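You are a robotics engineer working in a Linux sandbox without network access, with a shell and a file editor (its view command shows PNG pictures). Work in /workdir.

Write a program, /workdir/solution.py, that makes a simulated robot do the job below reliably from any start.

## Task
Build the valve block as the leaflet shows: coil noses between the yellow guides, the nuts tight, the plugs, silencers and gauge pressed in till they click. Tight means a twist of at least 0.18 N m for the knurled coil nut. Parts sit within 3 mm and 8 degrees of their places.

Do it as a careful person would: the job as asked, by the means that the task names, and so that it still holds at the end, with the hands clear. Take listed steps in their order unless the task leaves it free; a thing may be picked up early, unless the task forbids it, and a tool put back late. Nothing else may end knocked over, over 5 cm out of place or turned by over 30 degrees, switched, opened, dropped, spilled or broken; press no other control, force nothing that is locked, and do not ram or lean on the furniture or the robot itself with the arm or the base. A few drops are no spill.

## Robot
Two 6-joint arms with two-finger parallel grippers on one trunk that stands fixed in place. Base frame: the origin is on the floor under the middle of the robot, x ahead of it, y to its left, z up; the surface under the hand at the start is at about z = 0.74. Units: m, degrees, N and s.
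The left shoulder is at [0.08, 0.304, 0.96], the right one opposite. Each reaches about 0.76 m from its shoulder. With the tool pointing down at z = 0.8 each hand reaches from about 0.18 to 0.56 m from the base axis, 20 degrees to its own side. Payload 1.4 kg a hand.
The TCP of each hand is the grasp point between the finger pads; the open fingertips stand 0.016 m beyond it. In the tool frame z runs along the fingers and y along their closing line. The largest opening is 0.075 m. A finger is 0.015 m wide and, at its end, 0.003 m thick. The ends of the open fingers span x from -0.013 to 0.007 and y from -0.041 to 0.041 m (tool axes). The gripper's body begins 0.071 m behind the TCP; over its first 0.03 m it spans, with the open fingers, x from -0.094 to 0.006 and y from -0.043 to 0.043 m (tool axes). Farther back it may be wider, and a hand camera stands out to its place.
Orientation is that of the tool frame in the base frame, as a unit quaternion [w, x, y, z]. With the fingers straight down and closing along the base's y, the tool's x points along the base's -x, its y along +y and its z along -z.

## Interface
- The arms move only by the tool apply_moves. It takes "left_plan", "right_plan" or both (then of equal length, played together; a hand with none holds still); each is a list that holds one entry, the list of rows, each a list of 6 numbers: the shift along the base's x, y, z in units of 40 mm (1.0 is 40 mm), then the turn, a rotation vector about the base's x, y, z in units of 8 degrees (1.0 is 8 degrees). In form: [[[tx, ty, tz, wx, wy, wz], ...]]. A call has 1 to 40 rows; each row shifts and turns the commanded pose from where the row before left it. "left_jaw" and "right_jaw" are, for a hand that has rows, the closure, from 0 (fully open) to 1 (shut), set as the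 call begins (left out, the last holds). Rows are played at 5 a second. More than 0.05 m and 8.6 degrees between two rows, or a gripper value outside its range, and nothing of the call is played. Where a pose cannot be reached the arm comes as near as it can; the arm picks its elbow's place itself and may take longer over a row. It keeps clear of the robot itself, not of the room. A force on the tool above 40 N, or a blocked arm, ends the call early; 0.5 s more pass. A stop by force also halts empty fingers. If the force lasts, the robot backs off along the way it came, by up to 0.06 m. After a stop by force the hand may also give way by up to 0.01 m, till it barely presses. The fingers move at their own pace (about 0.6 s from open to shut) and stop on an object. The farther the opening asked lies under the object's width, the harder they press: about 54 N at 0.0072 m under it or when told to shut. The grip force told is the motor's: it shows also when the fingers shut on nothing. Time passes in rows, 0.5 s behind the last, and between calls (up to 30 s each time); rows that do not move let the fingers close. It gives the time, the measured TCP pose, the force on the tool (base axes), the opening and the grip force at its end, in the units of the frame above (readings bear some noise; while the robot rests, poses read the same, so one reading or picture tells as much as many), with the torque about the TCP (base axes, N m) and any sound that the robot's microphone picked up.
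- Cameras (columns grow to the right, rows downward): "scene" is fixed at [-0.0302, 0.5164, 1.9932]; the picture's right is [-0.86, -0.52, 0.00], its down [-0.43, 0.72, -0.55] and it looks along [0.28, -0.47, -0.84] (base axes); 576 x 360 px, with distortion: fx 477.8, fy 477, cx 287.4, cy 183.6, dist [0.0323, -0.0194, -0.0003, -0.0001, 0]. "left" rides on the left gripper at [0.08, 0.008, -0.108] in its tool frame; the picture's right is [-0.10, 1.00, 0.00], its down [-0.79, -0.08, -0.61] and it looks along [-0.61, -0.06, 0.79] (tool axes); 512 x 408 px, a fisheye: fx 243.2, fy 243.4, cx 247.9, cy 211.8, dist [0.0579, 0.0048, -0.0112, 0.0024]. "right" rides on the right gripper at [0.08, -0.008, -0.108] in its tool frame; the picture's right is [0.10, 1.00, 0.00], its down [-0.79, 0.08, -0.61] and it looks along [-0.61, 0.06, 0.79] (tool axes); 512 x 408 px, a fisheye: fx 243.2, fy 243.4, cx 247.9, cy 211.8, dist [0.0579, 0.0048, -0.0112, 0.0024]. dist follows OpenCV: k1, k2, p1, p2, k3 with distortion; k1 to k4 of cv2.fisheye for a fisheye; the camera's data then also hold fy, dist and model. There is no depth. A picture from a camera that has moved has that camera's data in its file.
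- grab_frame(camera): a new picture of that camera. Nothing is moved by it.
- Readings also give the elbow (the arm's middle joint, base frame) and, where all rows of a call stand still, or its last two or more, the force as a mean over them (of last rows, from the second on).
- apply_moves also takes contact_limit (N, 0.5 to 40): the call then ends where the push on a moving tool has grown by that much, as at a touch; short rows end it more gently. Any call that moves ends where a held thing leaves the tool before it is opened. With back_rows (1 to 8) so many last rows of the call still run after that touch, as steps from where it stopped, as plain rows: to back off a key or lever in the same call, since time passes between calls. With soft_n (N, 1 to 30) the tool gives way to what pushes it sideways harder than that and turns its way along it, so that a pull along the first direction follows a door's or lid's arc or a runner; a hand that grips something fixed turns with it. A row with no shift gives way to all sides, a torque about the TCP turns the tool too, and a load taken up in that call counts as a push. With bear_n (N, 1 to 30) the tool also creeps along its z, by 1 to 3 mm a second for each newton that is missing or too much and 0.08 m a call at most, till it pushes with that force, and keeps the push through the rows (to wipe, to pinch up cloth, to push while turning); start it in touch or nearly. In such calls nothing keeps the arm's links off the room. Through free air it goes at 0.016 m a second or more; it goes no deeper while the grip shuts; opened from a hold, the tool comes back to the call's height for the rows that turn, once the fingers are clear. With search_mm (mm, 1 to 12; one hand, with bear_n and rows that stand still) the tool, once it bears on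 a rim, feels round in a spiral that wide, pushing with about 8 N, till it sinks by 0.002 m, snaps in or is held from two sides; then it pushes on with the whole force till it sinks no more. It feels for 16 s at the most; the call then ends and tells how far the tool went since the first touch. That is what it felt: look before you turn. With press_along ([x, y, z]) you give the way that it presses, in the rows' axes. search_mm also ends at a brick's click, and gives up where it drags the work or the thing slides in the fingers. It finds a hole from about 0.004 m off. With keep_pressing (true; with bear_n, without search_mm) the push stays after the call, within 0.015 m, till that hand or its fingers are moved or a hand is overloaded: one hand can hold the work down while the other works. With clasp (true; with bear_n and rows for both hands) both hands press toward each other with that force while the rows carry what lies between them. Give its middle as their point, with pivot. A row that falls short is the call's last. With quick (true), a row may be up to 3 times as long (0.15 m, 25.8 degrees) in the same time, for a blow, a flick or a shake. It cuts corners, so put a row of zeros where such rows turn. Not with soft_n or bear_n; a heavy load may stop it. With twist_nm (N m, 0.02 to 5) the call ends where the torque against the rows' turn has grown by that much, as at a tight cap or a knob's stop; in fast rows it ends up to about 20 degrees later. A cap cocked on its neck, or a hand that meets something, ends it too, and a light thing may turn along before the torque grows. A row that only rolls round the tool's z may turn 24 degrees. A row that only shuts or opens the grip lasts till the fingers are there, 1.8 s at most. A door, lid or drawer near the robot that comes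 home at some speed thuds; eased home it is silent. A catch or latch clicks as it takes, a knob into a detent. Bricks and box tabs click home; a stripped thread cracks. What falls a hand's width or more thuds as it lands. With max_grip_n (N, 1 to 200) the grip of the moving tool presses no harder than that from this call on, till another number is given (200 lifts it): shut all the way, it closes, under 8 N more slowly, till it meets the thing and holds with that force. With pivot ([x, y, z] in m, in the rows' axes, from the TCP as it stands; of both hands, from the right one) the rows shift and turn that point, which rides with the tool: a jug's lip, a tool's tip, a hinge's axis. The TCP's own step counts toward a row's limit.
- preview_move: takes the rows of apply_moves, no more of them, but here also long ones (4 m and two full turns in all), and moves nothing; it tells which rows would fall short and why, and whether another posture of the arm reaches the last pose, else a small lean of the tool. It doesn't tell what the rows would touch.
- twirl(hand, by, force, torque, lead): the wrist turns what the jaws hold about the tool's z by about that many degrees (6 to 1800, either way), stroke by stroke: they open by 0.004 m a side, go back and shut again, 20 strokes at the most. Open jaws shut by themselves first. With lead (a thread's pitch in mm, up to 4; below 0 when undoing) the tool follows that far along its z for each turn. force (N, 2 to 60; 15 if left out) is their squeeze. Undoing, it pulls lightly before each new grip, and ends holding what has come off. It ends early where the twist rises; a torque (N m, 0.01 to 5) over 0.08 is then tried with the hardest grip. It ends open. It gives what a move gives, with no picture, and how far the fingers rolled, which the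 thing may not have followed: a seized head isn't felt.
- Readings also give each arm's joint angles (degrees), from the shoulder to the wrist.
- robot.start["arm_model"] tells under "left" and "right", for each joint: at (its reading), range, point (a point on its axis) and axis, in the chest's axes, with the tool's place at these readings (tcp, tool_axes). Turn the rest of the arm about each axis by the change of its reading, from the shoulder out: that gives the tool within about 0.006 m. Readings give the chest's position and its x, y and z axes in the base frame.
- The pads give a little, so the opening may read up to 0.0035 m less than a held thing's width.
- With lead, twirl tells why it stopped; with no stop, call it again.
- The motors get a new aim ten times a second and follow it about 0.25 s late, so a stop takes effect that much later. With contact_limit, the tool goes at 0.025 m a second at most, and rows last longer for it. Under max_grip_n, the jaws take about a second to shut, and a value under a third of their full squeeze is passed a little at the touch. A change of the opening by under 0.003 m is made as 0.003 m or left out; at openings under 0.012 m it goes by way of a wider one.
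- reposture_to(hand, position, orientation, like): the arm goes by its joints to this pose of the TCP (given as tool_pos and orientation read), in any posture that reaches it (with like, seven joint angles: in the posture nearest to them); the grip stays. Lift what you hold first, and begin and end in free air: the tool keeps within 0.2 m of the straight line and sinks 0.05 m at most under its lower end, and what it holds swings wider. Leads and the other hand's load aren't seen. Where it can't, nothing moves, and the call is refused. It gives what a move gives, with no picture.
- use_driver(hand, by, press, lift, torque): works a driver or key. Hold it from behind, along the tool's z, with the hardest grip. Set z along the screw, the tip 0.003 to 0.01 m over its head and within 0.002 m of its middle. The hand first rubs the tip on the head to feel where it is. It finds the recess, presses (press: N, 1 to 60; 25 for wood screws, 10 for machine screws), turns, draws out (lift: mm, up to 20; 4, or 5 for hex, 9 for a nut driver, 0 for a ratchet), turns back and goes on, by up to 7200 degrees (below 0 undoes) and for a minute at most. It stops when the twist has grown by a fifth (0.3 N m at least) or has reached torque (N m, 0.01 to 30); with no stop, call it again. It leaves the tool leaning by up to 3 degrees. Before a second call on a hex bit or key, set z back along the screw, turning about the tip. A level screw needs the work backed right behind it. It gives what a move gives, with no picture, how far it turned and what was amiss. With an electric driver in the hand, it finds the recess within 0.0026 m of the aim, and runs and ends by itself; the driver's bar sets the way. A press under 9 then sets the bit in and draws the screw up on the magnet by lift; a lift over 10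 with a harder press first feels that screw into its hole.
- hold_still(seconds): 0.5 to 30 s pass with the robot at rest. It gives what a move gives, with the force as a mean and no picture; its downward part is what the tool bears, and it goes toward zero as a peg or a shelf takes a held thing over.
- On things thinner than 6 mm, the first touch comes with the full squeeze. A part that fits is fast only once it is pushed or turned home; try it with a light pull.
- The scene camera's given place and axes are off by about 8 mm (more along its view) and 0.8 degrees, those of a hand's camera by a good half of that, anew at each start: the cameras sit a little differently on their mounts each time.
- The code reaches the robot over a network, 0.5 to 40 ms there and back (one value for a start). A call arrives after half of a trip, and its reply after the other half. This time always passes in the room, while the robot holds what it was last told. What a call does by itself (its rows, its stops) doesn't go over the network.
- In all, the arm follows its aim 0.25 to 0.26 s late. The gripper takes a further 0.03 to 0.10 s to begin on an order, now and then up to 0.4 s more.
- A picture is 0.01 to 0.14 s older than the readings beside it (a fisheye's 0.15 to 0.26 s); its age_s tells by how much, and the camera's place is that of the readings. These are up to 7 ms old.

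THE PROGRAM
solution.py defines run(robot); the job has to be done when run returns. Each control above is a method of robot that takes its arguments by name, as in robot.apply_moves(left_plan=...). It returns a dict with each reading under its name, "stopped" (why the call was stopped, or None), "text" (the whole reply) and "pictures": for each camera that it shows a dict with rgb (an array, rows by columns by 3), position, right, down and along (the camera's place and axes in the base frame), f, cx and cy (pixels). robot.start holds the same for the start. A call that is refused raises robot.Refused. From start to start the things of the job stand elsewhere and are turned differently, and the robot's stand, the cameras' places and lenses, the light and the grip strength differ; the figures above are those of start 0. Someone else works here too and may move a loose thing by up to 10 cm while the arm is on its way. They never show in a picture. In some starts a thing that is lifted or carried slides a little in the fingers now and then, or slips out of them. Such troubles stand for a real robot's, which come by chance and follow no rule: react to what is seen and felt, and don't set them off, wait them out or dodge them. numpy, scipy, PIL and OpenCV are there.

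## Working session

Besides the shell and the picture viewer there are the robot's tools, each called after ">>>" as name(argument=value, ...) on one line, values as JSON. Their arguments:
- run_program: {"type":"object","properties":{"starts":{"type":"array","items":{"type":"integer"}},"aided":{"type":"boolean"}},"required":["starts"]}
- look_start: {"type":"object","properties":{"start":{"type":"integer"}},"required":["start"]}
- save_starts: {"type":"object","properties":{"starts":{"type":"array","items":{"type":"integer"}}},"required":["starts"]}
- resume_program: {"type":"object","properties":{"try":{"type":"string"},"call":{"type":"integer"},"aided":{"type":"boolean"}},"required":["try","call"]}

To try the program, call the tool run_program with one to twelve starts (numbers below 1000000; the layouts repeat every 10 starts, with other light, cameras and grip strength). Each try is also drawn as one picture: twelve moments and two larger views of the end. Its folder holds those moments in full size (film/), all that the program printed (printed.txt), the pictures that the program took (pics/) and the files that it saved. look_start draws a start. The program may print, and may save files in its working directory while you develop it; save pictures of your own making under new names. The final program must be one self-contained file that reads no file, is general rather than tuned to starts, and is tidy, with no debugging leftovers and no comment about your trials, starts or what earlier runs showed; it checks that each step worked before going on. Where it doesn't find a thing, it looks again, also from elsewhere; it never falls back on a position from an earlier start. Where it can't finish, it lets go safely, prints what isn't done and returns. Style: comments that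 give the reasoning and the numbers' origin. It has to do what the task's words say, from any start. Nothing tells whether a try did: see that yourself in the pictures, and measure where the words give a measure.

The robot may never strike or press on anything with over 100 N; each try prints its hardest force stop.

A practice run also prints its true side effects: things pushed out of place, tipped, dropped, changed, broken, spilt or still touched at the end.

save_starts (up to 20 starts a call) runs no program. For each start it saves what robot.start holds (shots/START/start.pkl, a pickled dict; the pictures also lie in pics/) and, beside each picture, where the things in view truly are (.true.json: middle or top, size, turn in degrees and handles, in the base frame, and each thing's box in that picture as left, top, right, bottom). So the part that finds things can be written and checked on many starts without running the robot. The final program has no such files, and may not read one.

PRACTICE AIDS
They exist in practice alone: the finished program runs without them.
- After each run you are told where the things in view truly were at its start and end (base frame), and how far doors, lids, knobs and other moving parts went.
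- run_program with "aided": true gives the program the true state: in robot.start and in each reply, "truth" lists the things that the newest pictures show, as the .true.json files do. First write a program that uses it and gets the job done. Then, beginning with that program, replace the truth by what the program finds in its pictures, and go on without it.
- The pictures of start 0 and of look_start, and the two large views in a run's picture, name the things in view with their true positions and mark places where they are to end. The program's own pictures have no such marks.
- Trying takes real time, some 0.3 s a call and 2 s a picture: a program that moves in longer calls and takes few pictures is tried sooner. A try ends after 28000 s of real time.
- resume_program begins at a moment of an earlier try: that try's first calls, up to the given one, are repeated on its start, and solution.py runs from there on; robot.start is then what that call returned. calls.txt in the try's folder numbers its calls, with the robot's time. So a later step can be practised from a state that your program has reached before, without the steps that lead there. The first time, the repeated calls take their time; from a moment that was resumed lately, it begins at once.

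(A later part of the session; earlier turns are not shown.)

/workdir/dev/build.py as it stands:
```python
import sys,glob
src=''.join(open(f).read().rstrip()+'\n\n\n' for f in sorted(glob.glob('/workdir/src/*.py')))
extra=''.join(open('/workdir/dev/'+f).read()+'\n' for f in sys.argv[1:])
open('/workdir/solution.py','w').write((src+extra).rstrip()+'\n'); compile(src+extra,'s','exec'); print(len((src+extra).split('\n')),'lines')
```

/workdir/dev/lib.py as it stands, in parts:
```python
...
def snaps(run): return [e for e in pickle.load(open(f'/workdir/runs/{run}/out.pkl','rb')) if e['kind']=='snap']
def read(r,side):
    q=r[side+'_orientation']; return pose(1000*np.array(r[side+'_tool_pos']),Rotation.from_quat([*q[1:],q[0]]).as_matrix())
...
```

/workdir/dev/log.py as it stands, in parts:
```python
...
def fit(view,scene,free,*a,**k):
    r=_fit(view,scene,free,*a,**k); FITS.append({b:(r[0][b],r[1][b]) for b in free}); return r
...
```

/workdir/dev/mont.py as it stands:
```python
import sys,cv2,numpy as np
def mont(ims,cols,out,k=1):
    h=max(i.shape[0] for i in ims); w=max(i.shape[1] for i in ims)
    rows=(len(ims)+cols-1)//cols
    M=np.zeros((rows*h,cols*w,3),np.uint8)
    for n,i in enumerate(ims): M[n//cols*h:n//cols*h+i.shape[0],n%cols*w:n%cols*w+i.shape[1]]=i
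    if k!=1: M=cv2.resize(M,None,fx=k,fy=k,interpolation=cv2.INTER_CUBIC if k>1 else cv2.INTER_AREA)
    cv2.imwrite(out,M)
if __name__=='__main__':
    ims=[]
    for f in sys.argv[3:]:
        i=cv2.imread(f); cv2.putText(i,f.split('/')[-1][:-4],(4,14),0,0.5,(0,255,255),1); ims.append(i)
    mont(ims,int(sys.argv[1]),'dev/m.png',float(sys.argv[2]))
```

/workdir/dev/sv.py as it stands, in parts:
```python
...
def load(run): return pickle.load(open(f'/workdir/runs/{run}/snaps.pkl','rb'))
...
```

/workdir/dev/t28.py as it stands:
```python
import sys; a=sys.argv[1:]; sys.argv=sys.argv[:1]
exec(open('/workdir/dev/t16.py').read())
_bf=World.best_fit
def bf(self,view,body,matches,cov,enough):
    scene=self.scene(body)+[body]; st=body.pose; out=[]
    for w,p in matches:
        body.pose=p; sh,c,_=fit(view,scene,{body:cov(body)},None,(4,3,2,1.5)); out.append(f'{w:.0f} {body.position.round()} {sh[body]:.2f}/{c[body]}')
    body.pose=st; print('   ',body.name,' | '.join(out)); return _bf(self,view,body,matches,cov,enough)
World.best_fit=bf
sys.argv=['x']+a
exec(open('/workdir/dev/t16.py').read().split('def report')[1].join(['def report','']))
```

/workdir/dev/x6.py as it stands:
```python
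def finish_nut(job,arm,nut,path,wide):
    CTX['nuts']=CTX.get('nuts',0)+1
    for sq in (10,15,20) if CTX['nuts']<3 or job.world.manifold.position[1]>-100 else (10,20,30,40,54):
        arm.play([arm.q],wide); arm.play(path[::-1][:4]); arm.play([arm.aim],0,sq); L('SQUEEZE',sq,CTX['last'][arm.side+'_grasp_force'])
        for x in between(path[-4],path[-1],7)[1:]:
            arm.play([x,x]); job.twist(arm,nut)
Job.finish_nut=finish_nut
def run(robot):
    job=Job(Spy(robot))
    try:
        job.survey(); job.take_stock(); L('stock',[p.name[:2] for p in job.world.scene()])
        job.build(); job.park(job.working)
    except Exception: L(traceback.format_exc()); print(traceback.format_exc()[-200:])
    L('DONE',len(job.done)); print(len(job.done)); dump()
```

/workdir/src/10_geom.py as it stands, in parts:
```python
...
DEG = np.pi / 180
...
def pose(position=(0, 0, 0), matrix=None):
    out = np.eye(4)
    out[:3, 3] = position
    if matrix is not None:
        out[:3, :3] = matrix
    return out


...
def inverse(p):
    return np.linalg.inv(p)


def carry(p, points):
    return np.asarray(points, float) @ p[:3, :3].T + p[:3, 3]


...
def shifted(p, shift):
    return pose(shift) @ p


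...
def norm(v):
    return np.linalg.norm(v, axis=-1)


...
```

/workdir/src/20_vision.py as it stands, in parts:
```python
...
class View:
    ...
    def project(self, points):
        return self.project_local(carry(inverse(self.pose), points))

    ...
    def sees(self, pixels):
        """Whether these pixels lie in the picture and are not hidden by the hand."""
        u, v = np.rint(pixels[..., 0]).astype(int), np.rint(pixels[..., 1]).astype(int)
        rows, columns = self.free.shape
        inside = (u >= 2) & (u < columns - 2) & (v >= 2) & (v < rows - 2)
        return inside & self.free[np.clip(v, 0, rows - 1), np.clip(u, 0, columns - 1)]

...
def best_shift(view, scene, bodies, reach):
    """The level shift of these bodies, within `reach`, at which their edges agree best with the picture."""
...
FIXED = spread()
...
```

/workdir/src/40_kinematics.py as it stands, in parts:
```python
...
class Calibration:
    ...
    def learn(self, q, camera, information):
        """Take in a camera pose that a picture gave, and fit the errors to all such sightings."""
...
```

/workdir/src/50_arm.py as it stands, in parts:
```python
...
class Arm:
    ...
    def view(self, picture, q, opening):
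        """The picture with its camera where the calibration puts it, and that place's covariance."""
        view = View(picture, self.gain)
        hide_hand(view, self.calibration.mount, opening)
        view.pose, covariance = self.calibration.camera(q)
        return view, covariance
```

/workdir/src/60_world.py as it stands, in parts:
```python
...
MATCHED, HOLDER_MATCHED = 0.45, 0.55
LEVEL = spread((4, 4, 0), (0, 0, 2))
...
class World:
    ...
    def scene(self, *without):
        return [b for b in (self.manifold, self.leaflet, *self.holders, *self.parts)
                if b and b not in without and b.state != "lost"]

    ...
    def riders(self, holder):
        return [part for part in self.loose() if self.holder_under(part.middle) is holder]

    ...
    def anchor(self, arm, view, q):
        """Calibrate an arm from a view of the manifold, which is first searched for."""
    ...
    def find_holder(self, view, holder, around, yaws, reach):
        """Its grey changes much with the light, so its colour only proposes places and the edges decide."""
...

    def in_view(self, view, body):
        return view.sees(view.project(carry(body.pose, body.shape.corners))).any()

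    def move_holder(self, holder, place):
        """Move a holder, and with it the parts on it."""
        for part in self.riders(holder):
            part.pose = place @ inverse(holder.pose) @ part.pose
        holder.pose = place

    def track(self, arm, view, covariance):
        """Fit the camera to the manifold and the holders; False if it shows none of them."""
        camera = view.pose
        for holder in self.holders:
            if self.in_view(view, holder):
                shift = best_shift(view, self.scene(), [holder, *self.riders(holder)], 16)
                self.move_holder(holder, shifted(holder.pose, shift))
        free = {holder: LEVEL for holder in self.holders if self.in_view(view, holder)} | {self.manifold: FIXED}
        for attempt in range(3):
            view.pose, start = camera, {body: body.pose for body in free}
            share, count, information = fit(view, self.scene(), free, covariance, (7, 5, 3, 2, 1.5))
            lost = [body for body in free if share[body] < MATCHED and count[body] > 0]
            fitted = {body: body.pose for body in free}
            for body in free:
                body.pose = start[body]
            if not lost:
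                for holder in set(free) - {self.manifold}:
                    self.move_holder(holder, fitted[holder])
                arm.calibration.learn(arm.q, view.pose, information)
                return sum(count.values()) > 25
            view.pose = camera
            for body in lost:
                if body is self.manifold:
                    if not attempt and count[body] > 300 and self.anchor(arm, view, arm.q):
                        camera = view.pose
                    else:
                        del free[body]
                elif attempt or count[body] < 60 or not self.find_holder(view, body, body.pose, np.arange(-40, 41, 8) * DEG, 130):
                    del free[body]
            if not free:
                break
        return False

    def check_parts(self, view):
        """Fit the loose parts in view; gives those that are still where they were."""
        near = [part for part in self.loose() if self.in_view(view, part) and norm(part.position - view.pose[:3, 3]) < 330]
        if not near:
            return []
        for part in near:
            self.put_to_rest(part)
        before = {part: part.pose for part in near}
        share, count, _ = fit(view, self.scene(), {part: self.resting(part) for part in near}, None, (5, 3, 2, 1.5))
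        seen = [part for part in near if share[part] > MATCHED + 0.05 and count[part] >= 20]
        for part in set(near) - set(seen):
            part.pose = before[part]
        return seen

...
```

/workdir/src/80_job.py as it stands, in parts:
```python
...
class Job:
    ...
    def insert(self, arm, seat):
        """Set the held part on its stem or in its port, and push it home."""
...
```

View /workdir/dev/m.png

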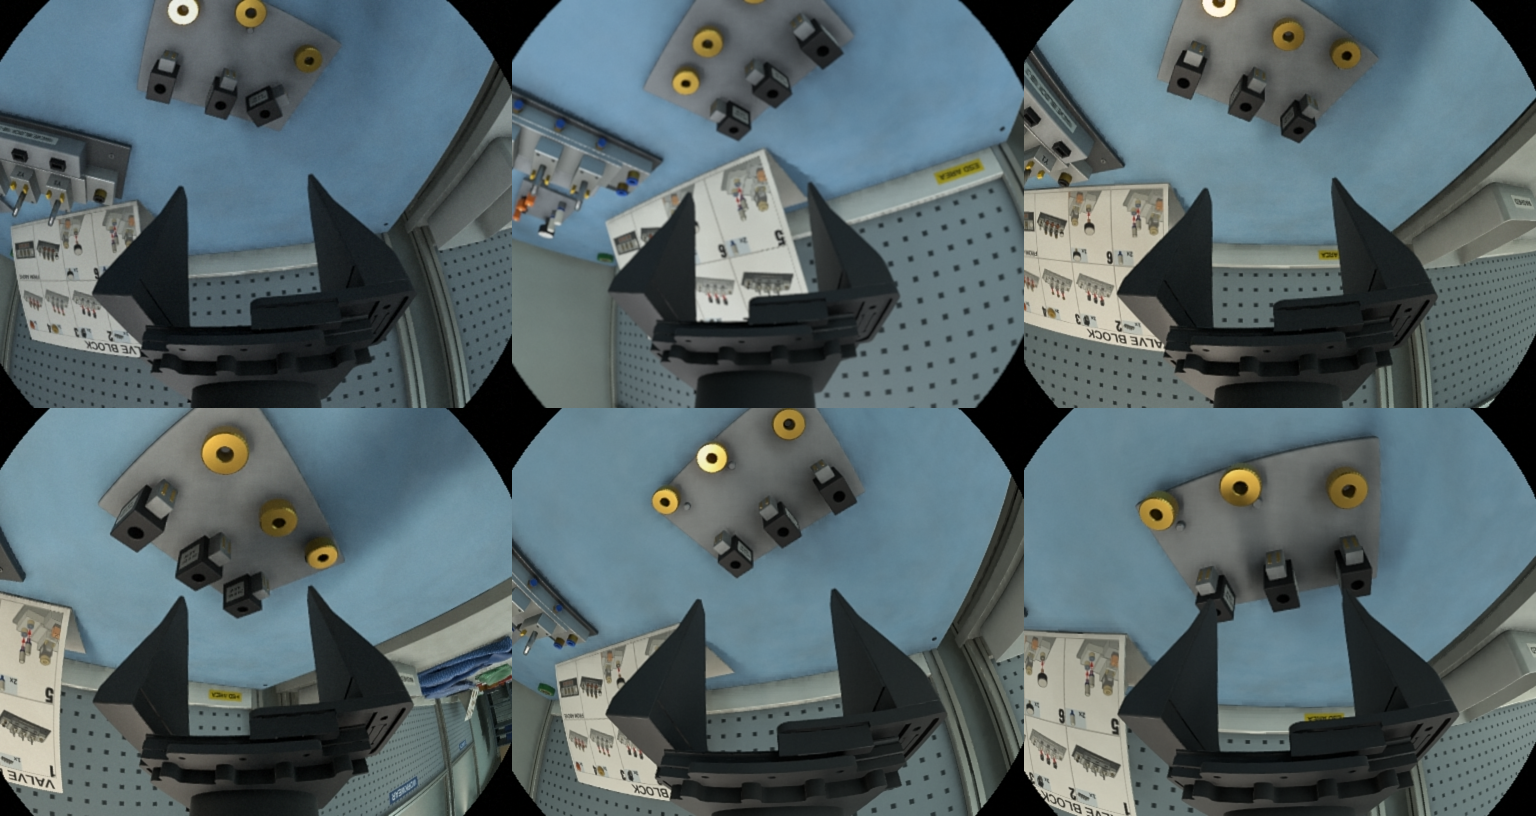

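```bash
cd /workdir; OMP_NUM_THREADS=1 python3 dev/t28.py 17 | cut -c1-200 | head -12; python3 - <<'E'
import json,glob
for t in json.load(open(glob.glob('/workdir/shots/17/pics/*scene.true.json')[0]))['things']:
    if 'holder' in t['name'] or 'coil' in t['name'] or 'valve' in t['name']: print(t['name'],t['centre'],t['yaw'])
import sys; sys.path.insert(0,'dev')
from lib import *
for e in snaps('006_start17'): print(e['side'],[(t['name'][:10],t['centre']) for t in e['truth'] or [] if t['name']=='solenoid holder'])
E
```

```text
1111    holder 9 [ 538. -154.  741.] 0.83/126 | 8 [551. 412. 739.] 0.78/81 | 8 [ 542. -158.  741.] 0.20/125 | 8 [ 535. -159.  739.] 0.10/105 | 8 [519. 400. 739.] 0.66/67
    holder 8 [551. 412. 739.] 0.80/81 | 8 [519. 400. 739.] 0.66/67 | 8 [534. 419. 740.] 0.16/82 | 8 [538. 420. 739.] 0.28/89 | 7 [536. 442. 741.] 0.53/62
 17 leaf [781.  70.] 2     holder 8 [551. 412. 741.] 0.73/75 | 8 [551. 412. 741.] 0.71/76 | 8 [524. 394. 740.] 0.19/47 | 8 [534. 403. 740.] 0.12/51 | 8 [537. 404. 740.] 0.11/57
    coil 3147 [609. 453. 750.] 0.87/179 | 1989 [609. 453. 750.] 0.74/154 | 1893 [586. 397. 750.] 0.74/182 | 1691 [608. 454. 750.] 0.25/110
    coil 1893 [586. 397. 750.] 0.74/182 | 1034 [562. 342. 750.] 0.96/119 | 887 [586. 397. 750.] 0.27/178 | 845 [585. 397. 750.] 0.28/165
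    coil 1034 [562. 342. 750.] 0.96/119
    nut 1520 [526. 478. 750.] 1.00/75 | 1441 [518. 426. 750.] 0.89/75 | 106 [572. 338. 750.] 1.00/6
    nut 1441 [518. 426. 750.] 0.89/75 | 106 [572. 338. 750.] 1.00/6
    nut 106 [572. 338. 750.] 1.00/6
    plug 
    silencer 635 [498. 374. 750.] 0.25/53 | 453 [497. 368. 750.] 0.16/50
    gauge 591 [484. 368. 750.] 0.26/34
valve manifold [0.585, 0.125, 0.791] -167.0
solenoid coil [0.599, 0.459, 0.765] -114.0
solenoid coil [0.575, 0.404, 0.765] -114.0
solenoid coil [0.55, 0.35, 0.765] -114.0
knurled coil nut [0.523, 0.483, 0.758] -18.0
knurled coil nut [0.514, 0.431, 0.758] -114.0
knurled coil nut [0.49, 0.376, 0.758] -114.0
solenoid holder [0.547, 0.417, 0.749] -114.0
fittings holder [0.525, -0.147, 0.752] -118.0
left []
right []
left [('solenoid h', [0.547, 0.417, 0.749])]
left [('solenoid h', [0.547, 0.417, 0.749])]
left [('solenoid h', [0.547, 0.417, 0.749])]
left [('solenoid h', [0.547, 0.417, 0.749])]
left [('solenoid h', [0.547, 0.417, 0.749])]
right [('solenoid h', [0.547, 0.417, 0.749])]
right [('solenoid h', [0.547, 0.417, 0.749])]
right [('solenoid h', [0.547, 0.417, 0.749])]
right [('solenoid h', [0.547, 0.417, 0.749])]
right [('solenoid h', [0.547, 0.417, 0.749])]
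```

```bash
cd /workdir; cat > /tmp/e6.py <<'E'
s=open('src/60_world.py').read()
a=s.index('    def in_view'); b=s.index('    def check_parts')
s=s[:a]+'''    def in_view(self, view, body):
        """Near enough, and seen steeply enough, for the picture to tell its place to a millimetre."""
        offset = body.middle - view.pose[:3, 3]
        return (norm(offset) < 340 and norm(offset[:2]) < -2 * offset[2]
                and view.sees(view.project(carry(body.pose, body.shape.corners))).any())

    def move_holder(self, holder, place):
        """Move a holder, and with it the parts on it."""
        for part in self.riders(holder):
            part.pose = place @ inverse(holder.pose) @ part.pose
        holder.pose = place

    def track(self, arm, view, covariance):
        """Fit the camera to the manifold, and the holders to the picture; what does not match is left out."""
        camera, known = view.pose, {holder: holder.pose for holder in self.holders if self.in_view(view, holder)}
        for holder in known:
            self.move_holder(holder, shifted(holder.pose, best_shift(view, self.scene(), [holder, *self.riders(holder)], 16)))
        free = {holder: LEVEL for holder in known} | {self.manifold: FIXED}
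        for attempt in range(3):
            start = {body: body.pose for body in free}
            share, count, information = fit(view, self.scene(), free, covariance, (7, 5, 3, 2, 1.5))
            lost = [body for body in free if share[body] < MATCHED and count[body] > 0]
            fitted = {body: body.pose for body in free}
            for body in free:
                body.pose = start[body]
            if not lost:
                for holder in set(free) - {self.manifold}:
                    self.move_holder(holder, fitted[holder])
                arm.calibration.learn(arm.q, view.pose, information)
                return
            view.pose = camera
            for body in lost:
                if body is self.manifold:
                    found = not attempt and count[body] > 300 and self.anchor(arm, view, arm.q)
                    camera = view.pose
                else:
                    self.move_holder(body, known[body])
                    found = not attempt and count[body] > 60 and self.find_holder(view, body, body.pose, np.arange(-40, 41, 8) * DEG, 130)
                if not found:
                    del free[body]
            if not free:
                return

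'''+s[b:]
s=s.replace("if self.in_view(view, part) and norm(part.position - view.pose[:3, 3]) < 330]","if self.in_view(view, part)]")
open('src/60_world.py','w').write(s)
E
python3 /tmp/e6.py; export OMP_NUM_THREADS=1; (python3 dev/t16.py 12 15 > /tmp/a.txt 2>&1 & python3 dev/t16.py 17 19 > /tmp/b.txt 2>&1; wait); cat /tmp/a.txt /tmp/b.txt; python3 dev/build.py log.py x6.py
```

```text
1011 12 leaf [ 638. -165.] 2 0 11 ['nut 59/0'] 0 5 11 ['nut 58/0'] 6 [11.4  0.6  1.4 14.8]
1111 15 leaf [748.  48.] 2 0 12 [] 0 6 12 [] 6 [ 6.7  0.6  1.6 12.4]
1111 17 leaf [781.  70.] 2 0 11 ['nut 62/0'] 0 5 11 ['nut 62/0'] 5 [ 7.3  0.6  0.9 18.4]
1111 19 leaf [716. -95.] 2 0 12 ['coil 6/1'] 0 6 12 [] 6 [ 7.1  0.6  1.5 16.2]
1912 lines
```

>>> run_program(starts=[10,12,13,15,17,18], aided=true)

```text
start 10: the program ran to its end; ended at 1682 s after 539 calls; force stops 0; side effects: none; picture: runs/011_start10/film.png
truly, at the start (base frame, m): valve manifold middle [0.448, -0.192, 0.791], turned 7.0 degrees; solenoid coil middle [0.538, 0.142, 0.765], turned -73.0 degrees; solenoid coil middle [0.555, 0.085, 0.765], turned -73.0 degrees; solenoid coil middle [0.572, 0.027, 0.765], turned -73.0 degrees; knurled coil nut middle [0.474, 0.123, 0.758], turned -73.0 degrees; knurled coil nut middle [0.492, 0.066, 0.758], turned -73.0 degrees; knurled coil nut middle [0.509, 0.023, 0.759], turned 107.0 degrees; indicator plug middle [0.455, -0.372, 0.764], turned -90.0 degrees; indicator plug middle [0.445, -0.417, 0.764], turned -118.0 degrees; indicator plug middle [0.443, -0.496, 0.764], turned 96.0 degrees; silencer middle [0.521, -0.372, 0.773], turned -90.0 degrees; silencer middle [0.522, -0.432, 0.773], turned -90.0 degrees; pressure gauge middle [0.522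, -0.492, 0.771], turned -90.0 degrees; fittings holder middle [0.492, -0.432, 0.752], turned -90.0 degrees; solenoid holder middle [0.526, 0.076, 0.749], turned -73.0 degrees
truly, at the end (base frame, m): valve manifold middle [0.448, -0.192, 0.791], turned 7.0 degrees; solenoid coil middle [0.387, -0.181, 0.817], turned 8.0 degrees; solenoid coil middle [0.503, -0.165, 0.817], turned 10.0 degrees; solenoid coil middle [0.445, -0.173, 0.817], turned 8.0 degrees; knurled coil nut middle [0.445, -0.167, 0.84], turned -38.0 degrees; knurled coil nut middle [0.502, -0.159, 0.84], turned -91.0 degrees; knurled coil nut middle [0.387, -0.174, 0.84], turned 64.0 degrees; indicator plug middle [0.453, -0.23, 0.795], turned 8.0 degrees; indicator plug middle [0.396, -0.237, 0.794], turned 7.0 degrees; indicator plug middle [0.51, -0.222, 0.794], turned -171.0 degrees; silencer middle [0.559, -0.134, 0.796], turned -110.0 degrees; silencer middle [0.564, -0.174, 0.796], turned -69.0 degrees; pressure gauge middle [0.328, -0.186, 0.794], turned -80.0 degrees; solenoid holder middle [0.526, 0.076, 0.749], turned -73.0 degrees; fittings holder middle [0.492, -0.432, 0.752], turned -90.0 degrees
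9

start 12: the program ran to its end; ended at 1797 s after 577 calls; force stops 0; side effects: none; picture: runs/011_start12/film.png
truly, at the start (base frame, m): valve manifold middle [0.439, -0.182, 0.791], turned -2.0 degrees; solenoid coil middle [0.453, 0.282, 0.765], turned -66.0 degrees; solenoid coil middle [0.477, 0.227, 0.765], turned -66.0 degrees; solenoid coil middle [0.502, 0.172, 0.765], turned -66.0 degrees; knurled coil nut middle [0.393, 0.255, 0.758], turned -66.0 degrees; knurled coil nut middle [0.403, 0.189, 0.758], turned 56.0 degrees; knurled coil nut middle [0.425, 0.133, 0.758], turned 112.0 degrees; indicator plug middle [0.432, -0.316, 0.764], turned -80.0 degrees; indicator plug middle [0.442, -0.375, 0.764], turned -80.0 degrees; indicator plug middle [0.452, -0.434, 0.764], turned -80.0 degrees; silencer middle [0.497, -0.305, 0.773], turned -80.0 degrees; silencer middle [0.507, -0.364, 0.773], turned -80.0 degrees; pressure gauge middle [0.517, -0.423, 0.771], turned -80.0 degrees; solenoid holder middle [0.45, 0.215, 0.749], turned -66.0 degrees; fittings holder middle [0.477, -0.369, 0.752], turned -80.0 degrees
truly, at the end (base frame, m): valve manifold middle [0.439, -0.182, 0.791], turned -2.0 degrees; solenoid coil middle [0.439, -0.161, 0.817], turned -1.0 degrees; solenoid coil middle [0.381, -0.16, 0.817], turned -3.0 degrees; solenoid coil middle [0.497, -0.164, 0.817], turned -2.0 degrees; knurled coil nut middle [0.605, 0.018, 0.753], turned 7.0 degrees; knurled coil nut middle [0.44, -0.156, 0.84], turned 47.0 degrees; knurled coil nut middle [0.382, -0.153, 0.84], turned -84.0 degrees; indicator plug middle [0.437, -0.22, 0.795], turned -2.0 degrees; indicator plug middle [0.495, -0.222, 0.795], turned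 178.0 degrees; indicator plug middle [0.379, -0.217, 0.794], turned -2.0 degrees; silencer middle [0.558, -0.144, 0.796], turned 53.0 degrees; silencer middle [0.557, -0.184, 0.796], turned -167.0 degrees; pressure gauge middle [0.322, -0.155, 0.794], turned -146.0 degrees; solenoid holder middle [0.45, 0.215, 0.749], turned -66.0 degrees; fittings holder middle [0.477, -0.369, 0.752], turned -80.0 degrees
9

start 13: the program ran to its end; ended at 2941 s after 927 calls; force stops 0; side effects: none; picture: runs/011_start13/film.png
truly, at the start (base frame, m): valve manifold middle [0.548, 0.109, 0.791], turned 94.0 degrees; solenoid coil middle [0.649, 0.446, 0.765], turned -103.0 degrees; solenoid coil middle [0.636, 0.388, 0.765], turned -103.0 degrees; solenoid coil middle [0.622, 0.329, 0.765], turned -103.0 degrees; knurled coil nut middle [0.564, 0.447, 0.758], turned -176.0 degrees; knurled coil nut middle [0.571, 0.403, 0.758], turned -103.0 degrees; knurled coil nut middle [0.558, 0.344, 0.758], turned -103.0 degrees; indicator plug middle [0.443, -0.126, 0.764], turned -77.0 degrees; indicator plug middle [0.441, -0.204, 0.764], turned 158.0 degrees; indicator plug middle [0.469, -0.243, 0.764], turned -77.0 degrees; silencer middle [0.507, -0.112, 0.773], turned -77.0 degrees; silencer middle [0.521, -0.17, 0.773], turned -77.0 degrees; pressure gauge middle [0.534, -0.229, 0.771], turned -77.0 degrees; fittings holder middle [0.491, -0.177, 0.752], turned -77.0 degrees; solenoid holder middle [0.606, 0.395, 0.749], turned -103.0 degrees
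truly, at the end (base frame, m): valve manifold middle [0.548, 0.109, 0.791], turned 94.0 degrees; solenoid coil middle [0.524, 0.165, 0.817], turned 93.0 degrees; solenoid coil middle [0.528, 0.108, 0.817], turned 93.0 degrees; solenoid coil middle [0.532, 0.05, 0.817], turned 94.0 degrees; knurled coil nut middle [0.518, 0.165, 0.84], turned 135.0 degrees; knurled coil nut middle [0.526, 0.049, 0.84], turned 157.0 degrees; knurled coil nut middle [0.522, 0.107, 0.84], turned -169.0 degrees; indicator plug middle [0.586, 0.111, 0.794], turned -86.0 degrees; indicator plug middle [0.59, 0.053, 0.794], turned 94.0 degrees; indicator plug middle [0.582, 0.169, 0.795], turned -86.0 degrees; silencer middle [0.537, 0.226, 0.796], turned -107.0 degrees; silencer middle [0.497, 0.224, 0.796], turned -99.0 degrees; pressure gauge middle [0.534, -0.011, 0.794], turned -8.0 degrees; fittings holder middle [0.491, -0.177, 0.752], turned -77.0 degrees; solenoid holder middle [0.607, 0.395, 0.749], turned -103.0 degrees
9

start 15: the program ran to its end; ended at 1138 s after 541 calls; force stops 0; side effects: none; picture: runs/011_start15/film.png
truly, at the start (base frame, m): valve manifold middle [0.557, 0.02, 0.791], turned -144.0 degrees; solenoid coil middle [0.531, 0.372, 0.765], turned -64.0 degrees; solenoid coil middle [0.557, 0.318, 0.765], turned -64.0 degrees; solenoid coil middle [0.583, 0.264, 0.765], turned -64.0 degrees; knurled coil nut middle [0.471, 0.344, 0.758], turned -64.0 degrees; knurled coil nut middle [0.497, 0.29, 0.758], turned -64.0 degrees; knurled coil nut middle [0.499, 0.243, 0.758], turned 47.0 degrees; indicator plug middle [0.443, -0.22, 0.764], turned -100.0 degrees; indicator plug middle [0.423, -0.259, 0.764], turned 97.0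 degrees; indicator plug middle [0.421, -0.338, 0.764], turned -100.0 degrees; silencer middle [0.508, -0.232, 0.773], turned -100.0 degrees; silencer middle [0.497, -0.291, 0.773], turned -100.0 degrees; pressure gauge middle [0.486, -0.35, 0.771], turned -100.0 degrees; fittings holder middle [0.467, -0.285, 0.752], turned -100.0 degrees; solenoid holder middle [0.53, 0.305, 0.749], turned -64.0 degrees
truly, at the end (base frame, m): valve manifold middle [0.557, 0.02, 0.791], turned -144.0 degrees; solenoid coil middle [0.522, -0.03, 0.817], turned -143.0 degrees; solenoid coil middle [0.569, 0.004, 0.817], turned -144.0 degrees; solenoid coil middle [0.615, 0.039, 0.817], turned -144.0 degrees; knurled coil nut middle [0.619, 0.034, 0.845], turned 11.0 degrees; knurled coil nut middle [0.573, -0.001, 0.845], turned -179.0 degrees; knurled coil nut middle [0.267, -0.156, 0.753], turned -144.0 degrees; indicator plug middle [0.535, 0.051, 0.795], turned -144.0 degrees; indicator plug middle [0.581, 0.085, 0.795], turned 36.0 degrees; indicator plug middle [0.488, 0.016, 0.794], turned -143.0 degrees; silencer middle [0.488, -0.085, 0.796], turned 176.0 degrees; silencer middle [0.464, -0.052, 0.796], turned -45.0 degrees; pressure gauge middle [0.665, 0.072, 0.794], turned -84.0 degrees; fittings holder middle [0.467, -0.285, 0.752], turned -100.0 degrees; solenoid holder middle [0.529, 0.305, 0.749], turned -64.0 degrees
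12

start 17: the program ran to its end; ended at 2386 s after 769 calls; force stops 0; side effects: none; picture: runs/011_start17/film.png
truly, at the start (base frame, m): valve manifold middle [0.585, 0.125, 0.791], turned -167.0 degrees; solenoid coil middle [0.599, 0.459, 0.765], turned -114.0 degrees; solenoid coil middle [0.575, 0.404, 0.765], turned -114.0 degrees; solenoid coil middle [0.55, 0.35, 0.765], turned -114.0 degrees; knurled coil nut middle [0.523, 0.483, 0.758], turned -18.0 degrees; knurled coil nut middle [0.514, 0.431, 0.758], turned -114.0 degrees; knurled coil nut middle [0.49, 0.376, 0.758], turned -114.0 degrees; indicator plug middle [0.522, -0.077, 0.764], turned -118.0 degrees; indicator plug middle [0.493, -0.13, 0.764], turned -118.0 degrees; indicator plug middle [0.465, -0.183, 0.764], turned -118.0 degrees; silencer middle [0.58, -0.109, 0.773], turned -118.0 degrees; silencer middle [0.558, -0.177, 0.773], turned -102.0 degrees; pressure gauge middle [0.523, -0.214, 0.771], turned -118.0 degrees; solenoid holder middle [0.547, 0.417, 0.749], turned -114.0 degrees; fittings holder middle [0.525, -0.147, 0.752], turned -118.0 degrees
truly, at the end (base frame, m): valve manifold middle [0.585, 0.125, 0.791], turned -167.0 degrees; solenoid coil middle [0.533, 0.093, 0.817], turned -165.0 degrees; solenoid coil middle [0.646, 0.119, 0.817], turned -166.0 degrees; solenoid coil middle [0.589, 0.106, 0.817], turned -165.0 degrees; knurled coil nut middle [0.534, 0.087, 0.84], turned -153.0 degrees; knurled coil nut middle [0.647, 0.113, 0.844], turned 98.0 degrees; knurled coil nut middle [0.591, 0.1, 0.84], turned -116.0 degrees; indicator plug middle [0.576, 0.162, 0.795], turned -165.0 degrees; indicator plug middle [0.519,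 0.15, 0.795], turned -167.0 degrees; indicator plug middle [0.465, -0.183, 0.764], turned -118.0 degrees; silencer middle [0.479, 0.057, 0.796], turned -105.0 degrees; silencer middle [0.47, 0.096, 0.796], turned 3.0 degrees; pressure gauge middle [0.523, -0.214, 0.771], turned -118.0 degrees; fittings holder middle [0.525, -0.147, 0.752], turned -118.0 degrees; solenoid holder middle [0.547, 0.417, 0.749], turned -114.0 degrees
9

start 18: the program ran to its end; ended at 1505 s after 504 calls; force stops 0; side effects: none; picture: runs/011_start18/film.png
truly, at the start (base frame, m): valve manifold middle [0.404, -0.239, 0.791], turned -179.0 degrees; solenoid coil middle [0.447, 0.153, 0.765], turned -53.0 degrees; solenoid coil middle [0.483, 0.105, 0.765], turned -53.0 degrees; solenoid coil middle [0.521, 0.036, 0.765], turned 81.0 degrees; knurled coil nut middle [0.394, 0.113, 0.758], turned -53.0 degrees; knurled coil nut middle [0.432, 0.052, 0.759], turned 114.0 degrees; knurled coil nut middle [0.467, 0.018, 0.758], turned -53.0 degrees; indicator plug middle [0.367, -0.372, 0.764], turned -79.0 degrees; indicator plug middle [0.356, -0.417, 0.764], turned 15.0 degrees; indicator plug middle [0.389, -0.49, 0.764], turned -79.0 degrees; silencer middle [0.432, -0.36, 0.773], turned -79.0 degrees; silencer middle [0.443, -0.419, 0.773], turned -79.0 degrees; pressure gauge middle [0.454, -0.478, 0.771], turned -79.0 degrees; solenoid holder middle [0.459, 0.087, 0.749], turned -53.0 degrees; fittings holder middle [0.413, -0.425, 0.752], turned -79.0 degrees
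truly, at the end (base frame, m): valve manifold middle [0.404, -0.239, 0.791], turned -179.0 degrees; solenoid coil middle [0.404, -0.26, 0.817], turned -179.0 degrees; solenoid coil middle [0.462, -0.258, 0.817], turned -179.0 degrees; solenoid coil middle [0.346, -0.26, 0.817], turned 179.0 degrees; knurled coil nut middle [0.463, -0.264, 0.84], turned 50.0 degrees; knurled coil nut middle [0.405, -0.265, 0.84], turned 67.0 degrees; knurled coil nut middle [0.347, -0.266, 0.84], turned 78.0 degrees; indicator plug middle [0.462, -0.2, 0.795], turned 1.0 degrees; indicator plug middle [0.404, -0.201, 0.794], turned 1.0 degrees; indicator plug middle [0.346, -0.202, 0.794], turned 1.0 degrees; silencer middle [0.286, -0.244, 0.796], turned -47.0 degrees; silencer middle [0.287, -0.284, 0.796], turned -124.0 degrees; pressure gauge middle [0.523, -0.259, 0.794], turned -63.0 degrees; fittings holder middle [0.413, -0.425, 0.752], turned -79.0 degrees; solenoid holder middle [0.459, 0.087, 0.749], turned -53.0 degrees
9
```

```bash
cd /workdir && ls && ls src dev runs && wc -l src/*.py
```

```text
dev
pics
runs
shots
solution.py
src
start0
dev:
MP.pkl
P10.pkl
PP.pkl
a1.py
ba0.py
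base0.py
base1.py
build.py
e1.pkl
ed.py
fing0.py
fing1.py
fing2.py
fits.pkl
hand.pkl
ids.txt
kin0.py
lay.py
lg.sh
lib.py
log.py
m.png
models.py
mont.py
mounts.pkl
sv.py
t1.py
t10.py
t11.py
t12.py
t13.py
t14.py
t15.py
t16.py
t17.py
t18.py
t19.py
t2.py
t20.py
t21.py
t22.py
t23.py
t24.py
t25.py
t26.py
t27.py
t28.py
t29.py
t3.py
t4.py
t5.py
t6.py
t7.py
t8.py
t9.py
x1.py
x2.py
x3.py
x4.py
x5.py
x6.py
xa.py
z.png
z.py
z2.png

runs:
002_start1
003_start0
004_start0
004_start10
004_start20
004_start30
005_start0
005_start10
005_start12
005_start2
006_start10
006_start11
006_start12
006_start13
006_start14
006_start15
006_start16
006_start17
006_start18
006_start19
007_start10
007_start12
008_start10
008_start18
009_start12
009_start16
010_start13
010_start15
010_start18
010_start19
011_start10
011_start12
011_start13
011_start15
011_start17
011_start18

src:
10_geom.py
20_vision.py
25_search.py
30_things.py
40_kinematics.py
45_hand.py
50_arm.py
60_world.py
70_plan.py
80_job.py
   99 src/10_geom.py
  364 src/20_vision.py
   86 src/25_search.py
   68 src/30_things.py
  122 src/40_kinematics.py
   75 src/45_hand.py
  152 src/50_arm.py
  313 src/60_world.py
  182 src/70_plan.py
  349 src/80_job.py
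 1810 total
```

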